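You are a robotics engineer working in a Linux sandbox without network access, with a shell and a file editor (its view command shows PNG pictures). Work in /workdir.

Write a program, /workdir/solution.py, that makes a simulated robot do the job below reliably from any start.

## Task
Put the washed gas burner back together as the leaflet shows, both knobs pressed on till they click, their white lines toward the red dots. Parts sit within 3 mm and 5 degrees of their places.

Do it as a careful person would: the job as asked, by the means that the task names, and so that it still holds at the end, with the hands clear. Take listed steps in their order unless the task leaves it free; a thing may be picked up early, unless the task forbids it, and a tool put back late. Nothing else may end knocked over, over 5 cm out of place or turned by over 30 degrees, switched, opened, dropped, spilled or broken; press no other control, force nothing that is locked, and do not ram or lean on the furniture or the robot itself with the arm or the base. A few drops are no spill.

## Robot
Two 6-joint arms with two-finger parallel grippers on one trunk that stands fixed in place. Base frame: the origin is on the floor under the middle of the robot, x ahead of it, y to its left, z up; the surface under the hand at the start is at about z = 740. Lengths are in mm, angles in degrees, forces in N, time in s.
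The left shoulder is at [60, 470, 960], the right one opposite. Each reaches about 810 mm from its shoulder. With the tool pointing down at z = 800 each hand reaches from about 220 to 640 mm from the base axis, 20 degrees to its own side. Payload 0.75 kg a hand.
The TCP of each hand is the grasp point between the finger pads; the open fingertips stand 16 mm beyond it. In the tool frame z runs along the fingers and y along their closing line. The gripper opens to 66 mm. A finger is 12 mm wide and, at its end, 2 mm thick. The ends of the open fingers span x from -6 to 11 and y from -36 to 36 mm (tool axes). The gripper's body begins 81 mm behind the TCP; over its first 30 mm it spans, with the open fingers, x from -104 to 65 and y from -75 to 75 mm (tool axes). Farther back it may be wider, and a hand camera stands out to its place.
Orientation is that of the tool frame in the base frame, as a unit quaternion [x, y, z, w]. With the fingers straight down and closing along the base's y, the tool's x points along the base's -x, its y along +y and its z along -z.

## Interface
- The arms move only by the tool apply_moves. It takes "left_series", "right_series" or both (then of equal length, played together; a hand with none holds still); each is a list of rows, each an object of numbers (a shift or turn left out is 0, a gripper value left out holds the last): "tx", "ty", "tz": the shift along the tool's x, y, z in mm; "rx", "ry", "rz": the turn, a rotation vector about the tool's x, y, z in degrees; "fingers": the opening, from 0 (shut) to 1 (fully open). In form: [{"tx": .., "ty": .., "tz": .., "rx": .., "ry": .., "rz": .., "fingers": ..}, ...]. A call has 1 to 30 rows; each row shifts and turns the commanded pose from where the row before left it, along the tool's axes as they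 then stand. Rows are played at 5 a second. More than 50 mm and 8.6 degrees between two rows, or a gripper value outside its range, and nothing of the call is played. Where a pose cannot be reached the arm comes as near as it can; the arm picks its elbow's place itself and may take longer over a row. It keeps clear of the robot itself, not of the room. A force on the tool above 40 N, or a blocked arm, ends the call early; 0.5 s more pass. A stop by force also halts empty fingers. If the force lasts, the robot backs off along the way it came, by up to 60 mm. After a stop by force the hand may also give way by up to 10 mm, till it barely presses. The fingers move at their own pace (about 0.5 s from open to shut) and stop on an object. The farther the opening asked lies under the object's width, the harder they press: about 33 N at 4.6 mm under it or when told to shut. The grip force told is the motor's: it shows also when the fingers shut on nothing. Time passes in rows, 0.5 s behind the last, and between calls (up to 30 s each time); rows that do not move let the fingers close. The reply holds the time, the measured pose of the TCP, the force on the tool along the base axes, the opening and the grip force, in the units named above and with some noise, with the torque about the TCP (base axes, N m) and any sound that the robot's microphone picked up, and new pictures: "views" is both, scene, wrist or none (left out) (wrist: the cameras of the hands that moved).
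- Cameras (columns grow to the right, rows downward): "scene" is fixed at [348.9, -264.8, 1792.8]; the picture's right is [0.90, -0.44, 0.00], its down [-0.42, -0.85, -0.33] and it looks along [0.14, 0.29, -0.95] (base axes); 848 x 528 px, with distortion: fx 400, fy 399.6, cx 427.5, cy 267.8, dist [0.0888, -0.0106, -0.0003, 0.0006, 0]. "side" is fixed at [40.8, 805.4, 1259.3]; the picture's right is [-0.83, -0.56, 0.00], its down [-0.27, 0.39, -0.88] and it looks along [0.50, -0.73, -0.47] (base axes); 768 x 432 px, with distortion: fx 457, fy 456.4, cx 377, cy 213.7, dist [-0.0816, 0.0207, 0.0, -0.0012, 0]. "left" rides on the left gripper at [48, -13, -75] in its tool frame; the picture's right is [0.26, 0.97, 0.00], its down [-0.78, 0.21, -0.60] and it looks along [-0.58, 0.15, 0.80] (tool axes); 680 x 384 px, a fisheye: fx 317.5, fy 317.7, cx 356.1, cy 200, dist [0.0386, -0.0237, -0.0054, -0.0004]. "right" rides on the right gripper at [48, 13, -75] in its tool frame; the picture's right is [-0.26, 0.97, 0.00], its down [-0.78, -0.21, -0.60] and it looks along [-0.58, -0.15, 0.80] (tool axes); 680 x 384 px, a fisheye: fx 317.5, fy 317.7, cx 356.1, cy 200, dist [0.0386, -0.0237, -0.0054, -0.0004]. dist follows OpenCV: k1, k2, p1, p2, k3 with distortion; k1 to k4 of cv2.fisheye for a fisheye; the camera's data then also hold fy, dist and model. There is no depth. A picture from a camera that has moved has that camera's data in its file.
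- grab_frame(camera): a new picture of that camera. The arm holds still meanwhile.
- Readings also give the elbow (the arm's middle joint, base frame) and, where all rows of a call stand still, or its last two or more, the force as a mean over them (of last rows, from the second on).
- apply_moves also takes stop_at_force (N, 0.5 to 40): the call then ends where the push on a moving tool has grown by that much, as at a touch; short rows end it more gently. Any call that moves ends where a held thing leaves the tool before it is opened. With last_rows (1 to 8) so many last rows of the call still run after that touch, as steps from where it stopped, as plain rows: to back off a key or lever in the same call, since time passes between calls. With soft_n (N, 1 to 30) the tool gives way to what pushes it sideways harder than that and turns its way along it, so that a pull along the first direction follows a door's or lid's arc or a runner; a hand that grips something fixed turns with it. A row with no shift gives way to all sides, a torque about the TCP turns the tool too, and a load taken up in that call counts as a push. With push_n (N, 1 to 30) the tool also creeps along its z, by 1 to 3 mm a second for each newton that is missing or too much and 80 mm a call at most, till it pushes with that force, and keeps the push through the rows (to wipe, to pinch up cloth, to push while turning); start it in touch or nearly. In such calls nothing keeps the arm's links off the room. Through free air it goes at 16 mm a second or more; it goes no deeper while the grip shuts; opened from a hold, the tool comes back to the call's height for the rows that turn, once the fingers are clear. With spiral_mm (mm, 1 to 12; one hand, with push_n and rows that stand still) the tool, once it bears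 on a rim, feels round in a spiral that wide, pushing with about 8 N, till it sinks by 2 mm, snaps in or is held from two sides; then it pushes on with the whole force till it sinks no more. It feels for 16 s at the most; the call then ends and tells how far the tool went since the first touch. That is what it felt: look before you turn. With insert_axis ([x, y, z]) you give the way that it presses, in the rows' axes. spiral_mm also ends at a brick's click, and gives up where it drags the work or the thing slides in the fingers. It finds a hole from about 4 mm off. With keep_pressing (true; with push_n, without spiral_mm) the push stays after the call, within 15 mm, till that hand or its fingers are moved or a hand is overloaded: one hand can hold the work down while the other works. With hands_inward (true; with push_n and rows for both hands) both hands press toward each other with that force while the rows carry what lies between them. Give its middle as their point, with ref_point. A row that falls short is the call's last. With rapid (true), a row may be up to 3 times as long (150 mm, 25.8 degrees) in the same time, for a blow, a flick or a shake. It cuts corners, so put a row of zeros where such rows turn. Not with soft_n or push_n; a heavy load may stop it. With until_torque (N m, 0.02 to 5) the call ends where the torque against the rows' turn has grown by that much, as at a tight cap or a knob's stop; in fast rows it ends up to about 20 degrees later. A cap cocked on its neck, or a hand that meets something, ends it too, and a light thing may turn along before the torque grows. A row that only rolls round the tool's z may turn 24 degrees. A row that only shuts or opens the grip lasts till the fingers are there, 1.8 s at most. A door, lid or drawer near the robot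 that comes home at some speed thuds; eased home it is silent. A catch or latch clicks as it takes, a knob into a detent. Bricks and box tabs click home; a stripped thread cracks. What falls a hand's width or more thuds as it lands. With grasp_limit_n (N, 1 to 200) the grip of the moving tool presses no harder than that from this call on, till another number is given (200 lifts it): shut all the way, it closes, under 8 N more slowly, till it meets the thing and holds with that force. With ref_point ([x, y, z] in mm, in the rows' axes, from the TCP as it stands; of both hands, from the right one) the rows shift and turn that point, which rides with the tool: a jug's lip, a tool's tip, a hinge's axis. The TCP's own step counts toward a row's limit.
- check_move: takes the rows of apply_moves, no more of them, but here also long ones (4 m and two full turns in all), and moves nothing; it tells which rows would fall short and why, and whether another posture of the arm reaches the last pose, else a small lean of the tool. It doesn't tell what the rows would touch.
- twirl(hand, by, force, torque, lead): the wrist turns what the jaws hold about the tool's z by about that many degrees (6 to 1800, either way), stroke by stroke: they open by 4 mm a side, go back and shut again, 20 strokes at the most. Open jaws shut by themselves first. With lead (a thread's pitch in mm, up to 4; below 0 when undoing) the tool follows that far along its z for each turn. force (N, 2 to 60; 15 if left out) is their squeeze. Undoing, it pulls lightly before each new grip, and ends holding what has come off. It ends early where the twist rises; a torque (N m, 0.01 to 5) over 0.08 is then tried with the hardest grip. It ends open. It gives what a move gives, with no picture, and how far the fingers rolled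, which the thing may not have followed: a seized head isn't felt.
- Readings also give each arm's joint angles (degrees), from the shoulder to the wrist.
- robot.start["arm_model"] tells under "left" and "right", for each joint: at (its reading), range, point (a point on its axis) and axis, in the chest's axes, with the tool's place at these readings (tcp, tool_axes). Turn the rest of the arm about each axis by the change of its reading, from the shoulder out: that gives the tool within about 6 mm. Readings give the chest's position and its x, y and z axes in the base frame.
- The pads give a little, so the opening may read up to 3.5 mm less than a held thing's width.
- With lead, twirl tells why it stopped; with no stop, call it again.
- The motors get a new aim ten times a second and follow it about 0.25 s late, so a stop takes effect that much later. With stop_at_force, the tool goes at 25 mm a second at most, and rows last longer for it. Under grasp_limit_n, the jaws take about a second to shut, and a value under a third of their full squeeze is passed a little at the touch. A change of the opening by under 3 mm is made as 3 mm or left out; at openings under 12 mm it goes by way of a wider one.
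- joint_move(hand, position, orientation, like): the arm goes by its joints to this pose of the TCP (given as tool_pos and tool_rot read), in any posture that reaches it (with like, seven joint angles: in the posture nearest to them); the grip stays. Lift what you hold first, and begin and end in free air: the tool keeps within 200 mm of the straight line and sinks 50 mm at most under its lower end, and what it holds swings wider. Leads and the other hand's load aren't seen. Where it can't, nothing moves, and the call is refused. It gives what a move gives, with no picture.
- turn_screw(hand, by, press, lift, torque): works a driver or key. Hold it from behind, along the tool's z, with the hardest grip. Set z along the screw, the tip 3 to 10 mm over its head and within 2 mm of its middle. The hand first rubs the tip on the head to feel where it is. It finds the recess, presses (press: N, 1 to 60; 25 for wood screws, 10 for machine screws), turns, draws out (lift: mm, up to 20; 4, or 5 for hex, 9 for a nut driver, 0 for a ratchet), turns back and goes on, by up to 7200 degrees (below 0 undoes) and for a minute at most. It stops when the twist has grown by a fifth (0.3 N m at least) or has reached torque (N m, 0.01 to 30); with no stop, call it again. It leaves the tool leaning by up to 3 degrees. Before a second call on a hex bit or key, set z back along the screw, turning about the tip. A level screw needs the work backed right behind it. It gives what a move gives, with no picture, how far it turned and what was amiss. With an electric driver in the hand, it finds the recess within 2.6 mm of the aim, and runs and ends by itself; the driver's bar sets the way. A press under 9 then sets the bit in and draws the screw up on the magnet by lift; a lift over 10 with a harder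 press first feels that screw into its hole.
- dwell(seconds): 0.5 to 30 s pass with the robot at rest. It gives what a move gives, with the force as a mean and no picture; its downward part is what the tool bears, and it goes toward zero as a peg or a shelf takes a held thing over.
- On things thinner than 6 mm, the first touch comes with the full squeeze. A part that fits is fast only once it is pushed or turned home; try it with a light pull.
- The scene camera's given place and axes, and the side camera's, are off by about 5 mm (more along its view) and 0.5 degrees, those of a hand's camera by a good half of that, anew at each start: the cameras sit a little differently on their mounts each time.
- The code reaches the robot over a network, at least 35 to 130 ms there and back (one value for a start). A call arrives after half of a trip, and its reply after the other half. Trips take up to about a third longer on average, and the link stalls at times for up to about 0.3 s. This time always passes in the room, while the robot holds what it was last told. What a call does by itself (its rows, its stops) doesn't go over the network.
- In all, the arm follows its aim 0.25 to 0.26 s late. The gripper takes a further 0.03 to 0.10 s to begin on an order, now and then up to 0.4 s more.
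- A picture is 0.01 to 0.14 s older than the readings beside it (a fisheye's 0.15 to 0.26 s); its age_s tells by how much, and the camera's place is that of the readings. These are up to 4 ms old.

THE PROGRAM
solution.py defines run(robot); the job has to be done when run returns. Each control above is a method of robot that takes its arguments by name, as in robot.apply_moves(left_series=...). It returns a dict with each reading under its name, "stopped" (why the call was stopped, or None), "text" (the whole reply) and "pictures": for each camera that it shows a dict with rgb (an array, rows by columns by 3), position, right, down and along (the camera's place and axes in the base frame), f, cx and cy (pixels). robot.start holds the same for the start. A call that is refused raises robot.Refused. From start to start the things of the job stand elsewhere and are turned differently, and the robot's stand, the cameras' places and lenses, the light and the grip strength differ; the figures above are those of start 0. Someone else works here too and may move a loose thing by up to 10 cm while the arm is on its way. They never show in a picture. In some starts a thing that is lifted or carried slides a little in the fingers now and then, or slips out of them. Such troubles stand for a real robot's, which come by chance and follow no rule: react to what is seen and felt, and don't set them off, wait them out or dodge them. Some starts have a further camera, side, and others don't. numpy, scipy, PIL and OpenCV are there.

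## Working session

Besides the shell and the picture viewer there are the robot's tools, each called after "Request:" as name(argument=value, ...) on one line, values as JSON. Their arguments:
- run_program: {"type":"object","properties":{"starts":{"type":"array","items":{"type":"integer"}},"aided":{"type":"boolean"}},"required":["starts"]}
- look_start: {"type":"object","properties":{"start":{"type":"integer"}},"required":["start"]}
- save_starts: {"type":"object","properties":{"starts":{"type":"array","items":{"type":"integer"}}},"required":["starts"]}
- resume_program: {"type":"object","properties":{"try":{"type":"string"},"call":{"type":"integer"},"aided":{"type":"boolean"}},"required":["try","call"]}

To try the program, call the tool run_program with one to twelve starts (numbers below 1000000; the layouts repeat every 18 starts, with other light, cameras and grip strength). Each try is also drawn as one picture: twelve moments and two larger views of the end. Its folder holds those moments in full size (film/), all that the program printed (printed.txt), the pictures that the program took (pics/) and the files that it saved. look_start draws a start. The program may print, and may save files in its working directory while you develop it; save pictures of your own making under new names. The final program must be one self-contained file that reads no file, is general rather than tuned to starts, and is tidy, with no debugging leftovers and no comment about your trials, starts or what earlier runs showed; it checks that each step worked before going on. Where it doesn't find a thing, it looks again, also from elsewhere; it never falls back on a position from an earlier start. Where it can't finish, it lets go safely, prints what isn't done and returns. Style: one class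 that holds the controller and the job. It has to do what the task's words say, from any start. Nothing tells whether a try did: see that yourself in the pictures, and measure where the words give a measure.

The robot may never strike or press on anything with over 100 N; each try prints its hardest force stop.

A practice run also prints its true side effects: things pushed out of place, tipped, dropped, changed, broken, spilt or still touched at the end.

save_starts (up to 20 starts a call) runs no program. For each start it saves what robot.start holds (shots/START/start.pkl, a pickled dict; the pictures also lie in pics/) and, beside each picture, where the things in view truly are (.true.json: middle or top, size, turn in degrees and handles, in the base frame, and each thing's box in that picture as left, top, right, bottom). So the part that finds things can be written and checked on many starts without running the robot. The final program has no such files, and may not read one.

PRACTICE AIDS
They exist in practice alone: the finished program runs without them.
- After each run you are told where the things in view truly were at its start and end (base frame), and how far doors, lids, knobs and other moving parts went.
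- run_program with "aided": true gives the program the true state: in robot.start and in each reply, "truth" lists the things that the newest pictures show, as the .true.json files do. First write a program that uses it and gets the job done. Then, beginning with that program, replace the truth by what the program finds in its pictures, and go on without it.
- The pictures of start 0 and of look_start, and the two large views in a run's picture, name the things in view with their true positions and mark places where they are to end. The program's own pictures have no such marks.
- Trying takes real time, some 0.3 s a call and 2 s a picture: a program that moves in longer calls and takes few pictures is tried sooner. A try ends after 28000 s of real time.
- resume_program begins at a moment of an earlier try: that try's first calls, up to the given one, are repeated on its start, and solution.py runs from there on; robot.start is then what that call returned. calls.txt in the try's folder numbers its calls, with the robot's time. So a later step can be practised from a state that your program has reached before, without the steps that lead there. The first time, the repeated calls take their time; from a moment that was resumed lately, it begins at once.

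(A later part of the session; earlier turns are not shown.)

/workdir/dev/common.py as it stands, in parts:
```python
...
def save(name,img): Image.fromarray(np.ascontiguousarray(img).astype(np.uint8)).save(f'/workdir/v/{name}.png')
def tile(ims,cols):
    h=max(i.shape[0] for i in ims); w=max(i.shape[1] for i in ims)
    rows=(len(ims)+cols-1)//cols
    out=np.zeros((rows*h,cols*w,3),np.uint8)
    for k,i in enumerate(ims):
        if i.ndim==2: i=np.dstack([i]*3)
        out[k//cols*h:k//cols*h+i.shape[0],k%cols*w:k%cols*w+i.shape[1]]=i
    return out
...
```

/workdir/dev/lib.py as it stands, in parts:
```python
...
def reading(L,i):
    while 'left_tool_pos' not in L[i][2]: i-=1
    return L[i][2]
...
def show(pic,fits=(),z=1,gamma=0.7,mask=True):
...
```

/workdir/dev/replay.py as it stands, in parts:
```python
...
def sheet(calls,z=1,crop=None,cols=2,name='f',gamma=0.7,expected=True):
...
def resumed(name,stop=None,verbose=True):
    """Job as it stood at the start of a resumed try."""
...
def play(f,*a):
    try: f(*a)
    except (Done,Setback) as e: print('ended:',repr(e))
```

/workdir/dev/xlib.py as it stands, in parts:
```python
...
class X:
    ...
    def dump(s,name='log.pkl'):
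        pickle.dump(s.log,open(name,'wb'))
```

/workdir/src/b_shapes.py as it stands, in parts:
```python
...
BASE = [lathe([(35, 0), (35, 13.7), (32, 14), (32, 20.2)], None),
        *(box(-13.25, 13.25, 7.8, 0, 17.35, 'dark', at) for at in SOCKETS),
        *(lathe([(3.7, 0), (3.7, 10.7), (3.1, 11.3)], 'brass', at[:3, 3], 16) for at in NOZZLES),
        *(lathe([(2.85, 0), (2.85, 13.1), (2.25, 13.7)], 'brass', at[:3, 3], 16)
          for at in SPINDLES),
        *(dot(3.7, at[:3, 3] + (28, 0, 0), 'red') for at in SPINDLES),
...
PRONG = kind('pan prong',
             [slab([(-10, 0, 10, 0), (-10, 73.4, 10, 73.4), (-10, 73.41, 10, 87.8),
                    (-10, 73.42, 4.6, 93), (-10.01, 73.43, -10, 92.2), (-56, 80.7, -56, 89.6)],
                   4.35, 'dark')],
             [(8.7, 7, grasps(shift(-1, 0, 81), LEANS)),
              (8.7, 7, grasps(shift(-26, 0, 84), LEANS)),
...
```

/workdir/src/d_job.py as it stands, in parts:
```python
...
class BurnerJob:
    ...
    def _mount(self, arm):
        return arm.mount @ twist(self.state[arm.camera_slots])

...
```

```bash
cd /workdir; cat > dev/n <<'E'
#!/bin/bash
d=$(ls -d /workdir/runs/${1}* | tail -1); grep -v '^ *File\|^    [a-z~^]\| move ' $d/notes.txt | sed 's/  */ /g' | cut -c1-170
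E
chmod +x dev/n; dev/n
```

```text
 85 212 measure mixer tube 0.70 37 [441.4 366.46 743.81] -0.49 [-2.1 -2. -0.42]
 85 212 LEG mixer tube left 6 3 True 3.32 20.00
 87 217 measure mixer tube 1.00 69 [441.69 365.93 744.41] 0.36 [ 0.29 -0.53 0.61]
 91 223 settled 3 [-0.14 -0.32 -0.53]
 98 231 settled 5 [-0.07 0.81 -0.36]
 99 233 closed 14.00 15.80
 102 240 held 0.87 52 [-0.17 -0.33 -0.92 -2.01 1.77 0.02]
 102 240 base left 0.91 91 [ 0.09 -0.19 0.23 0. -0.02 0.03]
 104 243 down [-0.69 0.1 15.44] stalled 2.86 [13.7, -11.5, -0.7]
 105 243 down [-0.22 -0.31 15.85] stalled 6.26 [7.0, -5.9, -0.7]
 106 244 down [ 0.67 -1.39 16.38] stalled 9.80 [7.9, -6.1, 0.6]
 106 244 inserted [ 0.67 -1.39 16.38]
 108 246 held 0.98 52 [ 0.09 0.14 -0.42 -0.82 1.02 0.03]
 108 246 base left 0.91 95 [ 0.17 -0.36 0.14 -0.05 -0.01 -0.01]
 110 248 down [-0.01 -1.62 15.82] stalled 2.88 [13.5, -11.4, -1.5]
 111 249 down [-0.96 -0.48 14.07] stalled 0.00 [3.8, -4.8, -2.4]
 112 250 down [-0.89 -0.84 12.59] stalled 1.52 [10.9, -9.0, -0.8]
 113 250 down [-0.2 -1.49 13.11] stalled 5.04 [6.5, -7.1, -0.3]
 114 251 down [ 0.33 -0.41 10.58] stalled 0.00 [9.7, -8.7, 2.2]
 115 252 down [ 0.47 -0.61 10.4 ] stalled 2.82 [9.5, -8.1, 4.5]
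 116 253 down [-0.03 0.8 10.04] stalled 5.46 [-1.3, 2.0, -0.4]
 117 254 down [ 0.04 0.32 10.14] stalled 8.56 [-2.5, 1.0, 1.4]
 118 254 down [ 0.6 -0.4 10.28] stalled 11.70 [0.3, -1.4, 6.0]
 118 254 inserted [ 0.6 -0.4 10.28]
 120 256 held 0.85 52 [-0.45 -0.22 -0.12 -1.66 1.53 -0.03]
 120 256 base left 0.94 93 [ 0.09 -0.08 0.04 -0.01 -0. 0. ]
 122 258 down [-0.73 0.02 21.04] stalled 0.00 [14.3, -11.8, -2.3]
 123 259 down [-0.18 -0.49 21.56] stalled 3.52 [10.1, -7.2, -1.3]
 124 260 down [ 0.57 -1.54 22.15] stalled 7.11 [9.1, -7.9, 0.1]
 125 260 down [-0.24 -1.12 18.52] stalled 0.00 [8.0, -6.7, -0.9]
 126 261 down [ 1.14 -0. 18.72] stalled 3.20 [4.8, -4.9, -0.5]
 127 262 down [ 0.92 -0.25 18.69] stalled 6.17 [5.8, -4.9, 1.5]
 128 263 down [ 0.76 -0.26 16.23] stalled 0.00 [6.2, -4.8, 1.4]
 129 264 down [ 0.29 1.16 16.01] stalled 2.77 [-7.8, 8.4, -0.2]
 130 264 down [ 0.95 0.03 16.45] stalled 6.22 [1.6, -0.1, 2.9]
 131 266 down [ 1.05 -0.93 15.77] stalled 8.54 [1.3, -1.7, 2.7]
 132 266 down [ 0.51 -0.41 11.79] stalled 0.00 [2.9, -0.4, 2.8]
 133 267 down [-0.1 -0.07 10.06] stalled 0.00 [0.8, 0.6, 4.5]
 134 268 down [-0.68 0.39 4.04] stalled 0.00 [-1.2, 1.9, 2.5]
 135 269 down [-0.45 0.09 1.01] stalled 0.00 [-0.3, 1.0, 2.5]
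 136 269 down [ 0.55 -0.35 0.21] stalled 2.20 [6.4, -4.8, 8.7]
 137 270 down [ 1.09 -0.66 -0.06] stalled 4.93 [5.0, -3.3, 9.8]
 138 271 down [ 1.21 -0.92 -0.25] stalled 7.74 [0.9, -0.5, 10.1]
 139 272 down [ 1.64 -1.1 -0.42] stalled 10.56 [-1.6, 2.9, 13.3]
 139 272 inserted [ 1.64 -1.1 -0.42]
 143 276 measure mixer tube 0.88 69 [545.22 47.55 830.01] -75.85 [-0.63 0.68 0.45]
 143 276 checkpoint 1
 146 284 measure mixer tube 0.95 37 [587.03 470.74 743.99] -0.24 [ 1.2 -0.94 -0.16]
 146 284 LEG mixer tube left 2 6 True 5.97 20.00
 148 287 measure mixer tube 0.89 64 [586.76 471.19 744.03] 0.20 [-0.28 0.45 0.04]
 152 292 settled 3 [-0.21 0.54 1.59]
 158 299 settled 5 [ 0.01 -0.02 0.63]
 159 301 closed 14.80 15.80
 162 308 held 0.83 53 [ 0.26 -1.18 0.6 0.63 -0. -0.05]
 162 308 base left 0.97 68 [-0.06 0.05 -0.02 -0. -0.01 -0.01]
 164 310 down [ 2.11 3.03 16.47] stalled 1.99 [18.0, -10.2, -1.9]
 165 311 down [ 1.1 3.04 14.18] stalled 0.00 [12.2, -7.4, -1.7]
 166 312 down [-0.52 1.32 14.25] stalled 3.07 [-0.1, -0.5, -2.7]
 167 313 down [-0.12 0.97 14.48] stalled 6.30 [-3.6, 1.3, -0.4]
 168 314 down [ 0.86 -1.85 14.88] stalled 9.70 [8.5, -4.2, 1.1]
 168 314 inserted [ 0.86 -1.85 14.88]
 170 315 held 0.81 53 [ 0.12 -0.02 0.98 0.17 -0.06 0.04]
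 170 315 base left 1.00 63 [-0.05 -0.02 -0. -0.01 -0.01 0. ]
 172 318 down [ 1.7 0.08 21.05] stalled 0.00 [4.6, -2.5, 1.7]
 173 318 down [ 0.82 1.2 16.12] stalled 0.00 [7.8, -4.4, 0.8]
 174 319 down [ 1.43 0.52 15.76] stalled 2.64 [7.0, -3.5, 1.5]
 175 320 down [ 0.91 0.03 14.95] stalled 4.83 [-2.3, 1.3, 2.5]
 176 321 down [ 0.3 0.55 10.19] stalled 0.00 [4.5, -2.8, 1.5]
 177 321 down [ 0.53 -0.24 10.06] stalled 2.87 [1.5, -0.3, 3.7]
 178 322 down [ 0.18 -0.15 6.96] stalled 0.00 [4.1, -1.9, 2.7]
 179 323 down [-0.18 0.4 3.51] stalled 0.00 [5.0, -2.4, 3.2]
 180 324 down [ 0.23 -0.1 3.03] stalled 2.52 [-0.3, 1.8, 7.4]
 181 324 down [ 0.23 -0.1 3.12] stalled 5.62 [-8.3, 6.3, 6.8]
 182 325 down [ 0.77 -0.55 2.87] stalled 8.37 [-15.1, 12.0, 11.0]
 183 326 down [ 0.8 -1.01 2.2 ] stalled 10.69 [4.2, -0.2, 15.1]
 183 326 inserted [ 0.8 -1.01 2.2 ]
 185 327 held 0.81 54 [ 0.09 0.71 -0.21 1.74 0.05 -0.09]
 185 327 base left 0.98 66 [-0.12 0.12 0.02 0. 0.01 -0.02]
 187 330 down [-0.01 -0.28 22.26] stalled 3.32 [7.1, -4.0, -1.8]
 188 331 down [ 1.91 -0.41 22.74] stalled 6.80 [8.3, -5.7, -0.1]
 189 331 down [ 0.9 0.32 16.81] stalled 0.00 [15.2, -9.5, -0.3]
 190 332 down [ 0.66 0.04 16.29] stalled 2.47 [10.5, -5.9, -0.4]
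 191 333 down [ 1. -0.09 15.47] stalled 4.65 [10.9, -6.5, 0.7]
 192 334 down [-0.68 0.51 12.96] stalled 0.00 [-3.2, 1.3, -1.5]
 193 334 down [ 0.44 0.47 10.31] stalled 0.00 [9.5, -6.1, 0.6]
 194 335 down [ 1. 0.03 10.44] stalled 3.14 [5.8, -3.4, 1.6]
 195 336 down [0.21 0.52 6.64] stalled 0.00 [9.4, -6.3, 1.7]
 196 337 down [0.38 0.14 5.65] stalled 2.01 [7.3, -3.7, 1.5]
 197 338 down [ 0.84 -0.21 5.49] stalled 4.84 [3.6, -1.6, 2.9]
 198 338 down [ 0.66 -0.04 2.59] stalled 0.00 [5.8, -1.5, 2.2]
 199 339 down [ 0.85 -0.33 2.39] stalled 2.79 [7.9, -3.4, 8.1]
 200 340 down [ 1.06 -0.68 2.2 ] stalled 5.61 [5.1, -1.2, 9.6]
 201 341 down [ 1.17 -0.76 2.14] stalled 8.54 [6.0, -2.5, 11.5]
 202 342 down [ 1.33 -0.86 1.89] stalled 11.29 [3.8, 0.1, 14.1]
 202 342 inserted [ 1.33 -0.86 1.89]
 206 345 measure mixer tube 0.99 71 [546.36 77.4 832.31] -1.62 [-0.16 0.35 0.57]
 206 345 checkpoint 2
 208 349 measure burner head 0.86 211 [418.44 261.68 743.38] 45.81 [ 0.25 0.92 -0.78]
 208 349 LEG burner head left 6 21 True 0.75 20.00
 211 357 measure burner head 0.78 209 [417.92 261. 742.77] 45.87 [-0.52 -0.68 -0.6 ]
 216 364 settled 4 [ 0.64 -0.46 0.52]
 219 368 settled 2 [-0.53 0.04 0.92]
 220 369 closed 23.00 24.20
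 223 376 held 0.77 186 [-0.38 -0.11 -0.5 -0.01 0.47 -0.46]
 223 376 base left 0.82 45 [-0.05 0.1 -0.01 0.01 0.01 0.01]
 225 378 down [ 0.04 1.46 21.27] stalled 1.91 [7.2, -4.2, -0.9]
 226 379 down [ 0.32 -0.64 21.7 ] stalled 5.34 [8.8, -7.1, -0.5]
 227 380 down [-0.44 -0.34 16.12] stalled 0.00 [11.2, -9.0, -0.9]
 228 381 down [-0.01 -0.78 16.13] stalled 3.01 [7.8, -6.6, -0.2]
 229 381 down [-0.16 -0.75 13.7 ] stalled 0.00 [9.8, -7.0, 0.3]
 230 382 down [ 0.06 -1.22 11.33] stalled 0.00 [9.9, -7.5, -0.2]
 231 383 down [ 0.52 -1.41 10.05] stalled 1.72 [9.0, -6.3, 0.4]
 232 384 down [ 0.7 -1.51 9.24] stalled 3.91 [7.2, -5.1, -0.5]
 233 384 down [ 0.72 -1.86 7.07] stalled 0.00 [7.3, -5.3, 0.0]
 234 385 down [ 0.96 -1.93 5.32] stalled 0.00 [7.0, -3.6, 0.5]
 235 386 down [ 0.52 -1.47 1.51] stalled 0.00 [6.6, -4.5, 0.0]
 236 387 down [ 0.26 -1.33 -0.9 ] stalled 0.00 [5.9, -4.8, 1.2]
 237 388 down [ 0.37 -1.28 -3.38] stalled 0.00 [6.1, -3.9, 1.1]
 237 388 inserted [ 0.37 -1.28 -3.38]
 241 391 measure burner head 0.97 188 [544.5 62.38 820.94] -2.80 [-0.4 0.59 -5.32]
 241 391 checkpoint 3
 247 409 measure flame ring 0.97 250 [ 446.31 -210.82 743.68] -0.53 [-0.42 -1.41 -0.47]
 247 409 LEG flame ring right 21 6 True 4.21 42.00
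 250 419 measure flame ring 0.99 215 [ 446.13 -211.99 744.57] -1.08 [-0.18 -1.17 0.89]
 252 422 settled 1 [ 0.83 0.35 -0.66]
 258 429 settled 5 [ 0.1 -0.02 -0.88]
 259 430 closed 18.00 17.70
 263 442 held 0.82 170 [ 0.36 -2.29 0.91 -0.07 -0.71 -2.12]
 263 442 base right 0.44 54 [-0.09 -0.36 -0.15 -0.04 0.02 -0.03]
 265 444 down [-0.41 0.04 16.81] stalled 3.16 [11.7, 12.6, -3.6]
 266 445 down [-0.02 0.32 16.53] stalled 5.88 [10.5, 11.9, -3.2]
 267 446 down [ 0.99 -0.3 14.56] stalled 0.00 [11.1, 14.3, -1.9]
 268 446 down [ 1.31 -0.03 14.23] stalled 2.67 [10.4, 11.5, -1.4]
 269 447 down [ 0.67 -0.76 8.39] stalled 0.00 [11.8, 13.2, -3.3]
 270 448 down [ 1.07 -0.49 8.66] stalled 3.27 [7.3, 7.8, -2.6]
 271 449 down [ 0.81 -1.25 4.45] stalled 0.00 [10.7, 11.5, -2.3]
 272 449 down [ 0.42 -0.05 4.75] stalled 3.30 [4.6, 4.6, -1.5]
 273 450 down [0.3 0.73 5.11] stalled 6.65 [4.3, 4.5, -1.1]
 274 451 down [-0.08 0.69 2.07] stalled 0.00 [6.0, 5.6, 0.1]
 275 452 down [0.21 0.14 2.68] stalled 3.61 [-12.3, -14.8, -2.6]
 276 452 down [1.09 0.62 3.15] stalled 7.08 [-1.0, -0.7, -1.0]
 277 453 down [0.19 1.04 1.95] stalled 8.89 [-2.1, -1.9, 0.6]
 278 454 down [-0.29 1.33 -1.66] stalled 0.00 [2.9, 2.9, 0.7]
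 279 455 down [-0.77 0.7 -5.93] stalled 0.00 [-11.4, -12.7, 0.5]
 279 455 inserted [-0.77 0.7 -5.93]
 283 459 measure flame ring 0.83 174 [543.86 63.64 858.46] 117.14 [-0.02 0.07 -1.66]
 283 459 checkpoint 4
 285 466 measure burner crown 0.80 74 [ 508.1 -299.51 742.66] -1.90 [-0.5 0.68 -1.49]
 285 466 LEG burner crown right 9 21 True 4.92 42.00
 288 475 measure burner crown 0.92 109 [ 508.79 -300.42 743.47] -2.22 [ 0.69 -0.91 0.8 ]
 293 481 settled 4 [ 0.12 -0.21 -1.87]
 300 490 settled 5 [0.79 0.73 2.51]
 301 492 closed 36.40 38
 305 501 held 0.68 100 [ 0.9 -0.18 -0.95 1.42 1. 0.03]
 305 501 base right 0.63 41 [-0.46 -0.02 -0.37 -0.01 0.09 -0.01]
 307 503 down [ 0.01 -0.79 17.74] stalled 3.30 [10.3, 10.5, -2.4]
 308 504 down [ 0.13 -0.42 18.26] stalled 6.82 [0.7, -0.4, -2.4]
 309 505 down [ 0.87 0.8 19.12] stalled 10.68 [7.5, 6.9, -1.8]
 309 505 inserted [ 0.87 0.8 19.12]
 311 506 held 0.57 100 [ 0.11 -0.19 -0.02 0.52 0.49 0.03]
 311 506 base right 0.57 37 [-0.13 -0.38 -0.14 -0.04 0.02 -0.04]
 313 508 down [ 0.3 0.17 20.42] stalled 0.00 [14.3, 18.1, -2.5]
 314 509 down [-0.23 -0.38 16.22] stalled 0.00 [11.0, 13.1, -4.4]
 315 510 down [ 0.15 -0.04 15.83] stalled 2.61 [14.4, 16.2, -2.4]
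 316 511 down [ 0.41 0.51 16.12] stalled 5.90 [12.7, 14.8, -0.4]
 317 512 down [ 0.36 0.23 12.82] stalled 0.00 [12.4, 14.2, -0.9]
 318 512 down [-0.56 -0.11 8.6 ] stalled 0.00 [13.9, 15.4, -1.2]
 319 513 down [-0.14 0.19 9.01] stalled 3.41 [10.5, 12.3, -0.9]
 320 514 down [0.54 0.65 8.85] stalled 6.25 [9.7, 10.7, -1.1]
 321 515 down [0.42 0.52 7.63] stalled 8.03 [5.2, 4.3, 0.1]
 322 516 down [1.06 1.15 7.65] stalled 11.05 [7.6, 9.2, -0.1]
 322 516 inserted [1.06 1.15 7.65]
 324 517 held 0.62 102 [ 0.49 -0.84 -0.57 -1.28 -0.72 0.1 ]
 324 517 base right 0.10 39 [-0.02 0.05 -0.01 0.01 0. 0. ]
 326 520 down [ 1.99 -0.74 27.74] stalled 0.00 [-10.8, -12.5, -2.0]
 327 520 down [ 2.2 -0.12 26.53] stalled 1.79 [3.7, 4.0, 2.0]
 328 521 down [-0.57 0.85 21.99] stalled 0.00 [0.2, 0.0, 0.1]
 329 522 down [-0.57 1.03 21.75] stalled 2.76 [2.8, 2.4, 2.4]
 330 523 down [-1.33 0.29 14.29] stalled 0.00 [4.3, 5.4, 1.2]
 331 524 down [-1.23 0.44 13.65] stalled 2.36 [5.0, 5.9, 1.8]
 332 524 down [-0.76 -0.25 10.76] stalled 0.00 [3.7, 3.5, 1.5]
 333 525 down [-0.05 -0.41 8.54] stalled 0.00 [3.2, 5.6, 3.6]
 334 526 down [-0.01 0.02 8.07] stalled 2.53 [-3.3, -3.4, 1.9]
 335 527 down [0.59 0.64 7.04] stalled 4.50 [0.9, 2.3, 3.3]
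 336 528 down [0.13 1.08 2.73] stalled 0.00 [6.6, 6.5, 1.6]
 337 528 down [0.01 1.4 0.25] stalled 0.00 [7.2, 8.6, 3.0]
 338 529 down [ 0.21 1.39 -0.64] stalled 2.10 [4.5, 4.4, 2.5]
 339 530 down [ 0.05 1.59 -2.46] stalled 0.00 [0.1, 0.4, 3.3]
 340 531 down [ 0.46 1.65 -5.15] stalled 0.00 [2.7, 3.8, 3.5]
 340 531 inserted [ 0.46 1.65 -5.15]
 344 535 measure burner crown 0.67 87 [544.79 63.85 857.56] 87.33 [-0.71 -1.1 -1.38]
 344 535 checkpoint 5
 346 541 measure burner cap 0.99 80 [ 394.53 -321.85 741.63] 1.35 [ 0.18 0.91 -2.44]
 346 541 LEG burner cap right 9 11 True 6.32 42.00
 349 550 measure burner cap 0.47 100 [ 392.86 -323.23 742.88] 1.92 [-1.67 -1.38 1.25]
 350 552 settled 0 [-0.42 -0.44 -0.31]
 351 553 settled 0 [-0.05 -0.11 1.26]
 352 555 closed 42.50 44
 356 566 held 0.67 92 [ 0.41 -1.07 0.73 -0.07 1.41 0.04]
 356 566 base right 0.57 42 [-0.13 0.11 -0.12 0.01 0.03 0.01]
 358 569 down [-1.36 -0.45 1.55] stalled 0.00 [8.4, 11.0, -0.3]
 359 570 down [-1.6 0.05 -5.05] stalled 0.00 [14.4, 17.5, 1.0]
 359 570 inserted [-1.6 0.05 -5.05]
 363 573 measure burner cap 0.86 91 [543.54 63.61 876.64] -121.04 [-0.62 -0.25 -0.87]
 363 573 checkpoint 6
 365 579 measure pan prong 0.72 127 [ 571.2 -330.59 742.69] -92.43 [-0.01 0.42 -1.38]
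 365 579 LEG pan prong right 29 0 False 6.32 10.00
 367 584 measure pan prong 0.66 117 [ 570.06 -330.64 743.31] -91.28 [-1.14 -0.05 0.62]
 368 586 settled 0 [-0.14 -0.39 0.72]
 373 592 settled 4 [-0.19 0.24 1.17]
 374 593 closed 8.60 8.70
 378 604 held 0.77 74 [-11.27 3.08 -4.92 1.81 7.33 -0.49]
 378 604 base right 0.52 67 [ 0.62 -0.06 0.2 0. -0.07 -0.05]
 380 607 down [ 0.2 -0.1 26.15] stalled 3.37 [4.4, 4.2, -2.9]
 381 608 down [ 1.18 1.45 26.16] stalled 6.38 [9.6, 10.2, 0.1]
 382 609 down [ 0.39 0.47 20.8 ] stalled 0.00 [10.9, 11.6, 0.7]
 383 609 down [-0.59 -0.56 15.77] stalled 0.00 [10.1, 12.9, -0.5]
 384 610 down [-0.2 -0.01 15.9 ] stalled 3.14 [7.1, 8.7, -1.2]
 385 611 down [ 0.31 0.97 14.58] stalled 4.82 [7.9, 10.2, -0.1]
 386 612 down [ 0.35 1.24 13.1 ] stalled 6.33 [9.1, 11.3, 2.1]
 387 613 down [ 0.95 2.2 13.08] stalled 9.31 [3.5, 5.6, 1.9]
 387 613 inserted [ 0.95 2.2 13.08]
 389 614 held 0.58 67 [ 1.48 -1.8 0.14 -1.08 -0.83 -0. ]
 389 614 base right 0.83 77 [ 0.44 0.39 0.51 0.07 -0.06 -0.01]
 391 616 down [ 0.41 0.25 24.6 ] stalled 0.00 [-6.2, -7.4, -1.2]
 392 617 down [-0.95 1.16 23.02] stalled 0.00 [-5.5, -5.8, -0.4]
 393 618 down [ 1.9 1.58 22.33] stalled 2.31 [2.2, 3.2, 1.6]
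 394 619 down [-0.33 -1.77 14.87] stalled 0.00 [-9.9, -10.8, -3.1]
 395 620 down [ 1.9 0.58 14.76] stalled 2.88 [1.3, 2.4, 0.6]
 396 620 down [ 1.4 1.18 12.33] stalled 0.00 [3.2, 4.0, 4.9]
 397 621 down [ 1.61 1.34 12.28] stalled 2.95 [6.0, 7.5, 10.5]
 398 622 down [ 1.6 1.4 12.25] stalled 5.92 [4.8, 5.1, 11.5]
 399 623 down [ 1.76 1.88 12.23] stalled 8.90 [3.2, 4.0, 13.5]
 400 624 down [ 2.69 3.7 12.73] stalled 12.40 [3.5, 2.9, 14.5]
 400 624 inserted [ 2.69 3.7 12.73]
 402 625 held 0.72 67 [ 1.45 0.37 0.77 0.46 -0.83 -0.45]
 402 625 base right 0.86 76 [ 0.46 0.63 0.65 0.1 -0.06 0. ]
 404 627 down [-0.32 1.05 27.83] stalled 2.28 [-3.8, -4.3, -0.8]
 405 628 down [ 1.24 3.11 27.07] stalled 4.52 [1.3, 2.9, 1.8]
 406 629 down [ 1.09 1.46 24.04] stalled 0.00 [-2.8, -1.2, 0.0]
 407 630 down [-0.87 -0.84 17.67] stalled 0.00 [-2.7, -3.5, -1.7]
 408 630 down [-0.57 -0.44 16.61] stalled 1.94 [-0.1, -0.8, 1.0]
 409 631 down [-0.2 0.08 14.56] stalled 0.00 [-0.1, -0.5, 0.8]
 410 632 down [ 0.1 1.75 13.38] stalled 1.83 [2.2, 3.5, 5.8]
 411 633 down [ 0.82 2.46 13.35] stalled 4.79 [4.2, 5.2, 10.9]
 412 634 down [ 1.76 3.28 13.24] stalled 7.68 [1.4, 3.7, 11.2]
 413 634 down [ 1.99 3.53 13.21] stalled 10.65 [2.3, 3.3, 14.2]
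 413 634 inserted [ 1.99 3.53 13.21]
 415 636 held 0.67 69 [ 1.34 0.77 0.77 0.51 -0.9 0.02]
 415 636 base right 0.77 75 [ 0.43 0.57 0.61 0.1 -0.05 0. ]
 417 638 down [ 0.16 1.42 26.17] stalled 0.00 [1.8, 1.8, 1.7]
 418 639 down [ 0.11 1.04 21.69] stalled 0.00 [1.8, 2.3, 1.9]
 419 640 down [-0.38 -0.15 17.45] stalled 0.00 [-3.9, -2.4, -1.3]
 420 640 down [-0.79 -0.73 14.94] stalled 0.00 [-1.2, -2.3, 1.5]
 421 641 down [ 0.67 1.21 14.8 ] stalled 2.86 [3.3, 3.9, 5.8]
 422 642 down [ 1.97 2.5 14.86] stalled 5.92 [6.3, 7.9, 11.2]
 423 643 down [ 2.06 2.65 14.9 ] stalled 8.96 [4.2, 4.7, 11.8]
 424 644 down [ 1.42 2.34 14.54] stalled 11.60 [5.5, 7.8, 13.4]
 424 644 inserted [ 1.42 2.34 14.54]
 426 645 held 0.75 73 [-2.49 0.95 -1.66 0.49 1.62 0.17]
 426 645 base right 0.76 68 [ 0.38 0.53 0.53 0.08 -0.05 0. ]
 428 647 down [-0.92 0.15 19.9 ] stalled 0.00 [13.0, 14.0, -1.8]
 429 648 down [-0.17 1.03 18.98] stalled 2.08 [12.2, 13.1, 0.5]
 430 649 down [ 1.23 -0.2 17.66] stalled 3.76 [10.8, 12.3, -0.8]
 431 650 down [ 1.21 0.2 15.48] stalled 0.00 [8.6, 11.6, -0.7]
 432 650 down [ 0.17 -0.65 13.1 ] stalled 0.00 [6.9, 6.3, -1.7]
 433 651 down [ 0.48 -0.17 13.08] stalled 2.98 [10.0, 11.2, 2.9]
 434 652 down [ 1.19 0.54 13.05] stalled 5.95 [8.1, 9.2, 3.2]
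 435 653 down [ 1.56 0.92 12.96] stalled 8.86 [9.1, 10.4, 5.6]
 436 653 down [ 2.22 1.98 13.05] stalled 11.95 [7.0, 8.4, 7.4]
 436 653 inserted [ 2.22 1.98 13.05]
 437 655 Traceback (most recent call last):
<run_path>.Setback: the pan prong does not go in
```

```bash
cd /workdir; dev/x <<'E'
J,M=resumed('010',verbose=False); play(J.assemble,1)
for n in (143,206,223,241,283,344,363,367,378,389,426):
    print(n,[(t['name'][-5:],t['centre'],t['foot_top_z'],t['tilt']) for t in M.L[n][2]['truth'] if abs(t['centre'][1]-70)<120 and 'boil' not in t['name']])
sheet([162,223,263,305,356,349,365,367,378,426],1,cols=2,crop=(0,0,680,260),expected=False)
pickle.dump(1,open('/tmp/x','wb'))
ims=[]
for n in (367,378):
    F=[f for f in FITS if f[0]==n]; best=max([f for f in F if f[2] is PRONG.shape],key=lambda f:f[4].quality*f[4].count**.25)
    ims.append(show(F[0][1],[best[4]]+[f[4] for f in F if f[2] is BASE],3)[:600,450:1650])
save('g',tile(ims,1))
E
```

```text
ended: Setback('the pan prong does not go in')
143 [(' bowl', [545.0, 69.0, 819.0], [810.0, 827.0], 0), (' tube', [545.0, 54.0, 841.0], [830.0, 852.0], 0), ('aflet', [831.0, 126.0, 873.0], [740.0, 1005.0], 0)]
206 [(' bowl', [545.0, 69.0, 819.0], [810.0, 827.0], 0), (' tube', [545.0, 54.0, 841.0], [830.0, 852.0], 0), (' tube', [545.0, 84.0, 841.0], [830.0, 852.0], 0), ('aflet', [831.0, 126.0, 873.0], [740.0, 1005.0], 0)]
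223 [(' bowl', [545.0, 69.0, 819.0], [810.0, 827.0], 0), (' tube', [545.0, 54.0, 841.0], [830.0, 852.0], 0), (' tube', [545.0, 84.0, 841.0], [830.0, 852.0], 0), (' head', [543.0, 68.0, 898.0], [871.0, 925.0], 0), ('aflet', [831.0, 126.0, 873.0], [740.0, 1005.0], 0)]
241 [(' bowl', [545.0, 69.0, 819.0], [810.0, 827.0], 0), (' tube', [545.0, 54.0, 841.0], [830.0, 852.0], 0), (' tube', [545.0, 84.0, 841.0], [830.0, 852.0], 0), (' head', [544.0, 69.0, 848.0], [822.0, 875.0], 0), ('aflet', [831.0, 126.0, 873.0], [740.0, 1005.0], 0)]
283 [(' bowl', [545.0, 69.0, 819.0], [810.0, 827.0], 0), (' tube', [545.0, 54.0, 841.0], [830.0, 852.0], 0), (' tube', [545.0, 84.0, 841.0], [830.0, 852.0], 0), (' head', [544.0, 69.0, 848.0], [822.0, 875.0], 0), (' ring', [544.0, 69.0, 864.0], [857.0, 870.0], 0), ('aflet', [831.0, 126.0, 873.0], [740.0, 1005.0], 0)]
344 [(' bowl', [545.0, 69.0, 819.0], [810.0, 827.0], 0), (' tube', [545.0, 54.0, 841.0], [830.0, 852.0], 0), (' tube', [545.0, 84.0, 841.0], [830.0, 852.0], 0), (' head', [544.0, 69.0, 848.0], [822.0, 875.0], 0), (' ring', [544.0, 69.0, 864.0], [857.0, 870.0], 0), ('crown', [544.0, 69.0, 870.0], [857.0, 883.0], 0), ('aflet', [831.0, 126.0, 873.0], [740.0, 1005.0], 0)]
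363 [(' bowl', [545.0, 69.0, 819.0], [810.0, 827.0], 0), (' tube', [545.0, 54.0, 841.0], [830.0, 852.0], 0), (' tube', [545.0, 84.0, 841.0], [830.0, 852.0], 0), (' head', [544.0, 69.0, 848.0], [822.0, 875.0], 0), (' ring', [544.0, 69.0, 864.0], [857.0, 870.0], 0), ('crown', [545.0, 70.0, 870.0], [857.0, 883.0], 0), ('r cap', [545.0, 70.0, 884.0], [876.0, 892.0], 0), ('aflet', [831.0, 126.0, 873.0], [740.0, 1005.0], 0)]
367 [(' bowl', [545.0, 69.0, 819.0], [810.0, 827.0], 0), (' tube', [545.0, 54.0, 841.0], [830.0, 852.0], 0), (' tube', [545.0, 84.0, 841.0], [830.0, 852.0], 0), (' head', [544.0, 69.0, 848.0], [822.0, 875.0], 0), (' ring', [544.0, 69.0, 864.0], [857.0, 870.0], 0), ('crown', [545.0, 70.0, 870.0], [857.0, 883.0], 0), ('r cap', [545.0, 70.0, 884.0], [876.0, 892.0], 0)]
378 [(' bowl', [545.0, 69.0, 819.0], [810.0, 827.0], 0), (' tube', [545.0, 54.0, 841.0], [830.0, 852.0], 0), (' tube', [545.0, 84.0, 841.0], [830.0, 852.0], 0), (' head', [544.0, 69.0, 848.0], [822.0, 875.0], 0), (' ring', [544.0, 69.0, 864.0], [857.0, 870.0], 0), ('crown', [545.0, 70.0, 870.0], [857.0, 883.0], 0), ('r cap', [545.0, 70.0, 884.0], [876.0, 892.0], 0), ('prong', [456.0, -13.0, 887.0], [839.0, 935.0], 2), ('aflet', [831.0, 126.0, 873.0], [740.0, 1005.0], 0)]
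389 [(' bowl', [545.0, 69.0, 819.0], [810.0, 827.0], 0), (' tube', [545.0, 54.0, 841.0], [830.0, 852.0], 0), (' tube', [545.0, 84.0, 841.0], [830.0, 852.0], 0), (' head', [544.0, 69.0, 848.0], [822.0, 875.0], 0), (' ring', [544.0, 69.0, 864.0], [857.0, 870.0], 0), ('crown', [545.0, 70.0, 870.0], [857.0, 883.0], 0), ('r cap', [545.0, 70.0, 884.0], [876.0, 892.0], 0), ('prong', [464.0, -12.0, 892.0], [840.0, 944.0], 11), ('aflet', [831.0, 126.0, 873.0], [740.0, 1005.0], 0)]
426 [(' bowl', [545.0, 69.0, 819.0], [810.0, 827.0], 0), (' tube', [545.0, 54.0, 841.0], [830.0, 852.0], 0), (' tube', [545.0, 84.0, 841.0], [830.0, 852.0], 0), (' head', [544.0, 69.0, 848.0], [822.0, 875.0], 0), (' ring', [544.0, 69.0, 864.0], [857.0, 870.0], 0), ('crown', [545.0, 70.0, 870.0], [857.0, 883.0], 0), ('r cap', [545.0, 70.0, 884.0], [876.0, 892.0], 0), ('prong', [460.0, -13.0, 883.0], [833.0, 933.0], 7), ('aflet', [831.0, 126.0, 873.0], [740.0, 1005.0], 0)]
```

View /workdir/v/f.png

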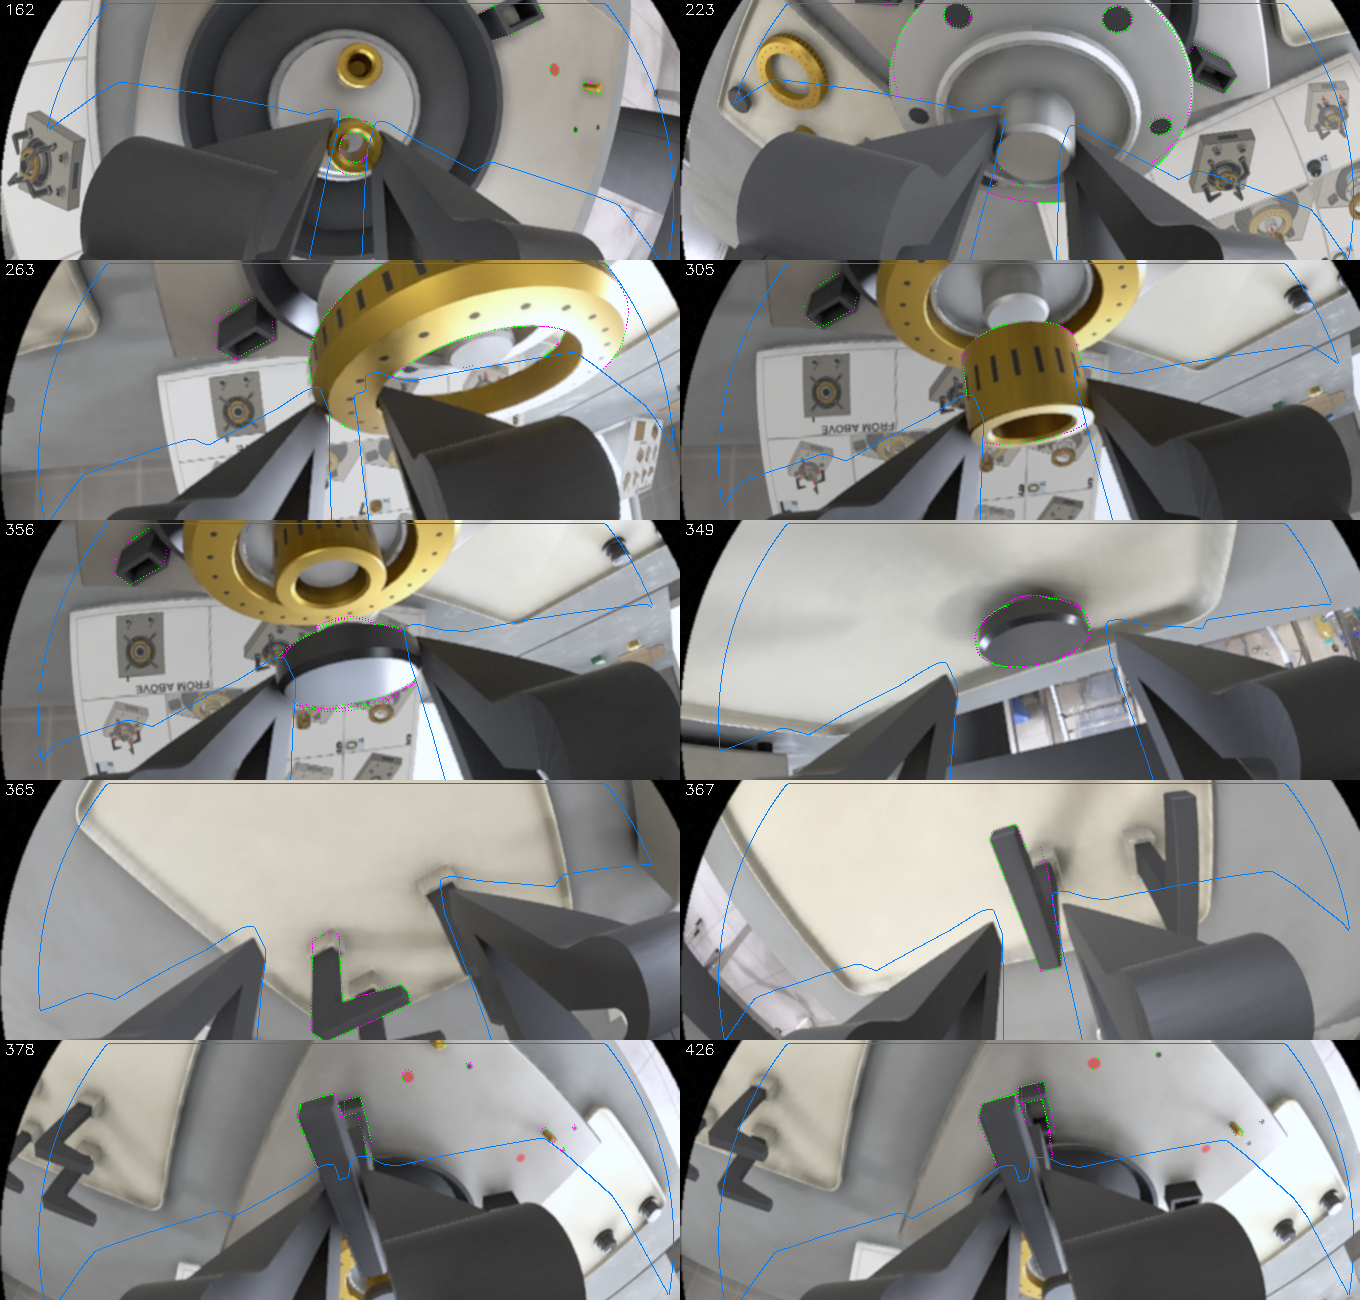

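View /workdir/v/g.png

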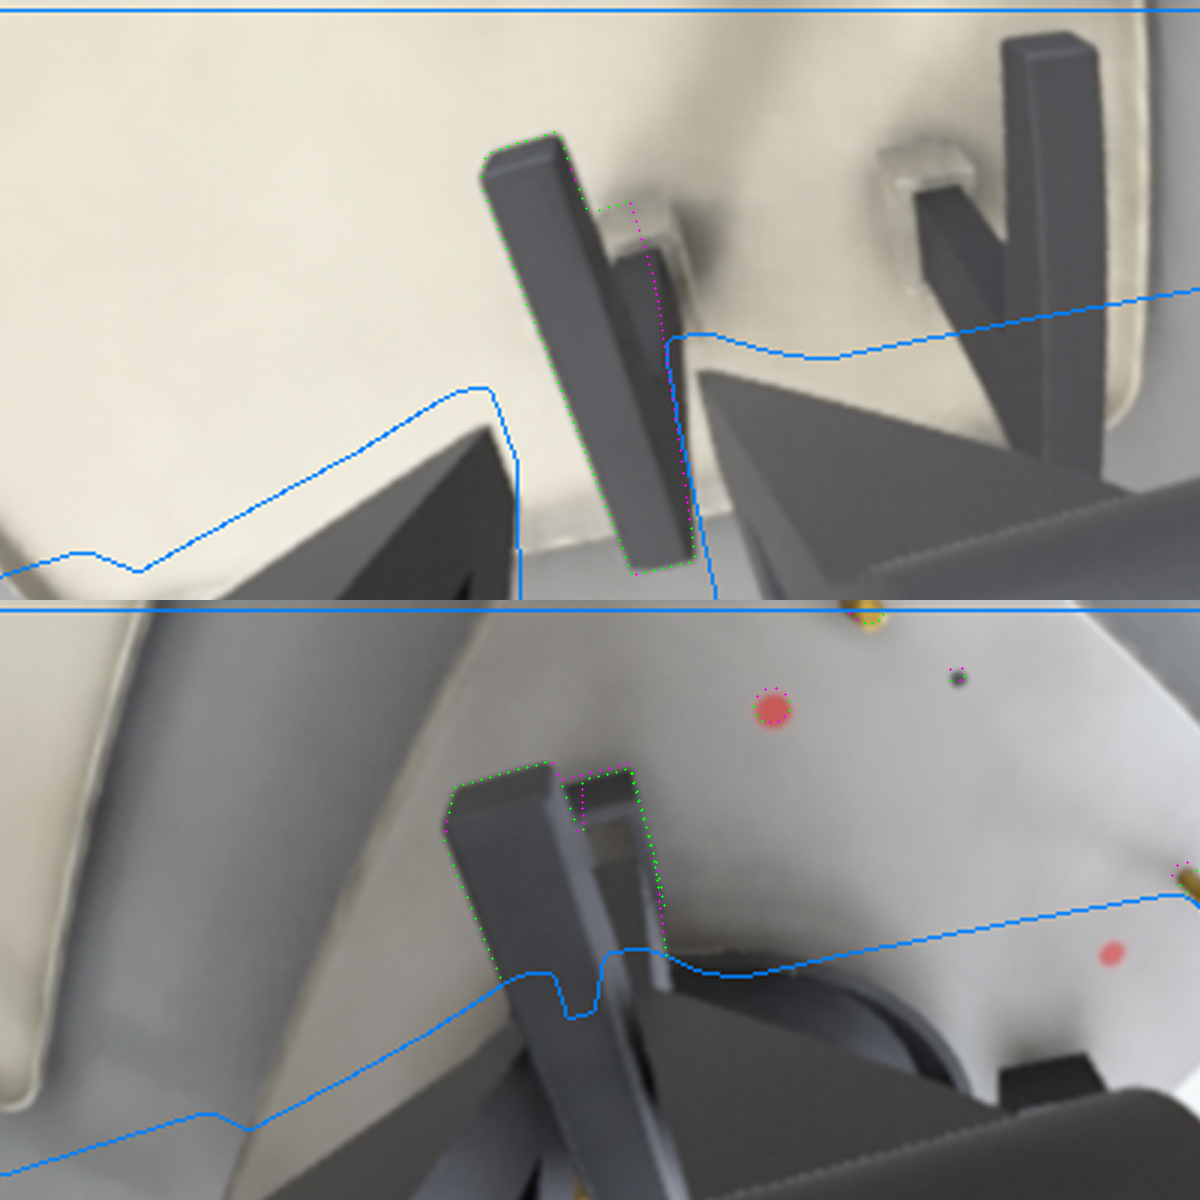

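```bash
cd /workdir
dev/x <<'E'
J,M=resumed('007',verbose=False); play(J.assemble,0); A={f[0]:f[1] for f in FITS}; LA=M.L; FITS.clear()
J,M=resumed('010',verbose=False); play(J.assemble,1); B={f[0]:f[1] for f in FITS}
pickle.dump([(A[50],reading(LA,50)['left_opening'],J._mount(J.arms[0])),(B[87],reading(M.L,87)['left_opening'],J._mount(J.arms[0])),(B[85],reading(M.L,85)['left_opening'],J._mount(J.arms[0])),(B[367],reading(M.L,367)['right_opening'],J._mount(J.arms[1])),(B[365],reading(M.L,365)['right_opening'],J._mount(J.arms[1])),(B[285],reading(M.L,285)['right_opening'],J._mount(J.arms[1]))],open('/tmp/fing.pkl','wb'),) if 0 else None
S=[(A[50],reading(LA,50)['left_opening'],0),(B[87],reading(M.L,87)['left_opening'],0),(B[85],reading(M.L,85)['left_opening'],0),(B[367],reading(M.L,367)['right_opening'],1)]
for p,o,k in S: p.arm=None
pickle.dump([(p,o,J._mount(J.arms[k])) for p,o,k in S],open('/tmp/fing.pkl','wb'))
ims=[]
for p,o,k in S[:3]:
    im=show(p,[],2,0.55,mask=False)[160:620].copy(); print(o)
    for x in range(0,680,50): cv2.line(im,(2*x,0),(2*x,6),(255,0,0)); cv2.putText(im,str(x),(2*x,18),0,0.4,(255,0,0))
    for y in range(100,310,50): cv2.line(im,(0,2*y-160),(1360,2*y-160),(255,120,120)); cv2.putText(im,str(y),(0,2*y-160),0,0.4,(255,0,0))
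    ims.append(im)
save('f',tile(ims,1))
E
```

```text
ended: Setback('the fingers did not close on the drip bowl')
ended: Setback('the pan prong does not go in')
10.8
27.7
65.5
```

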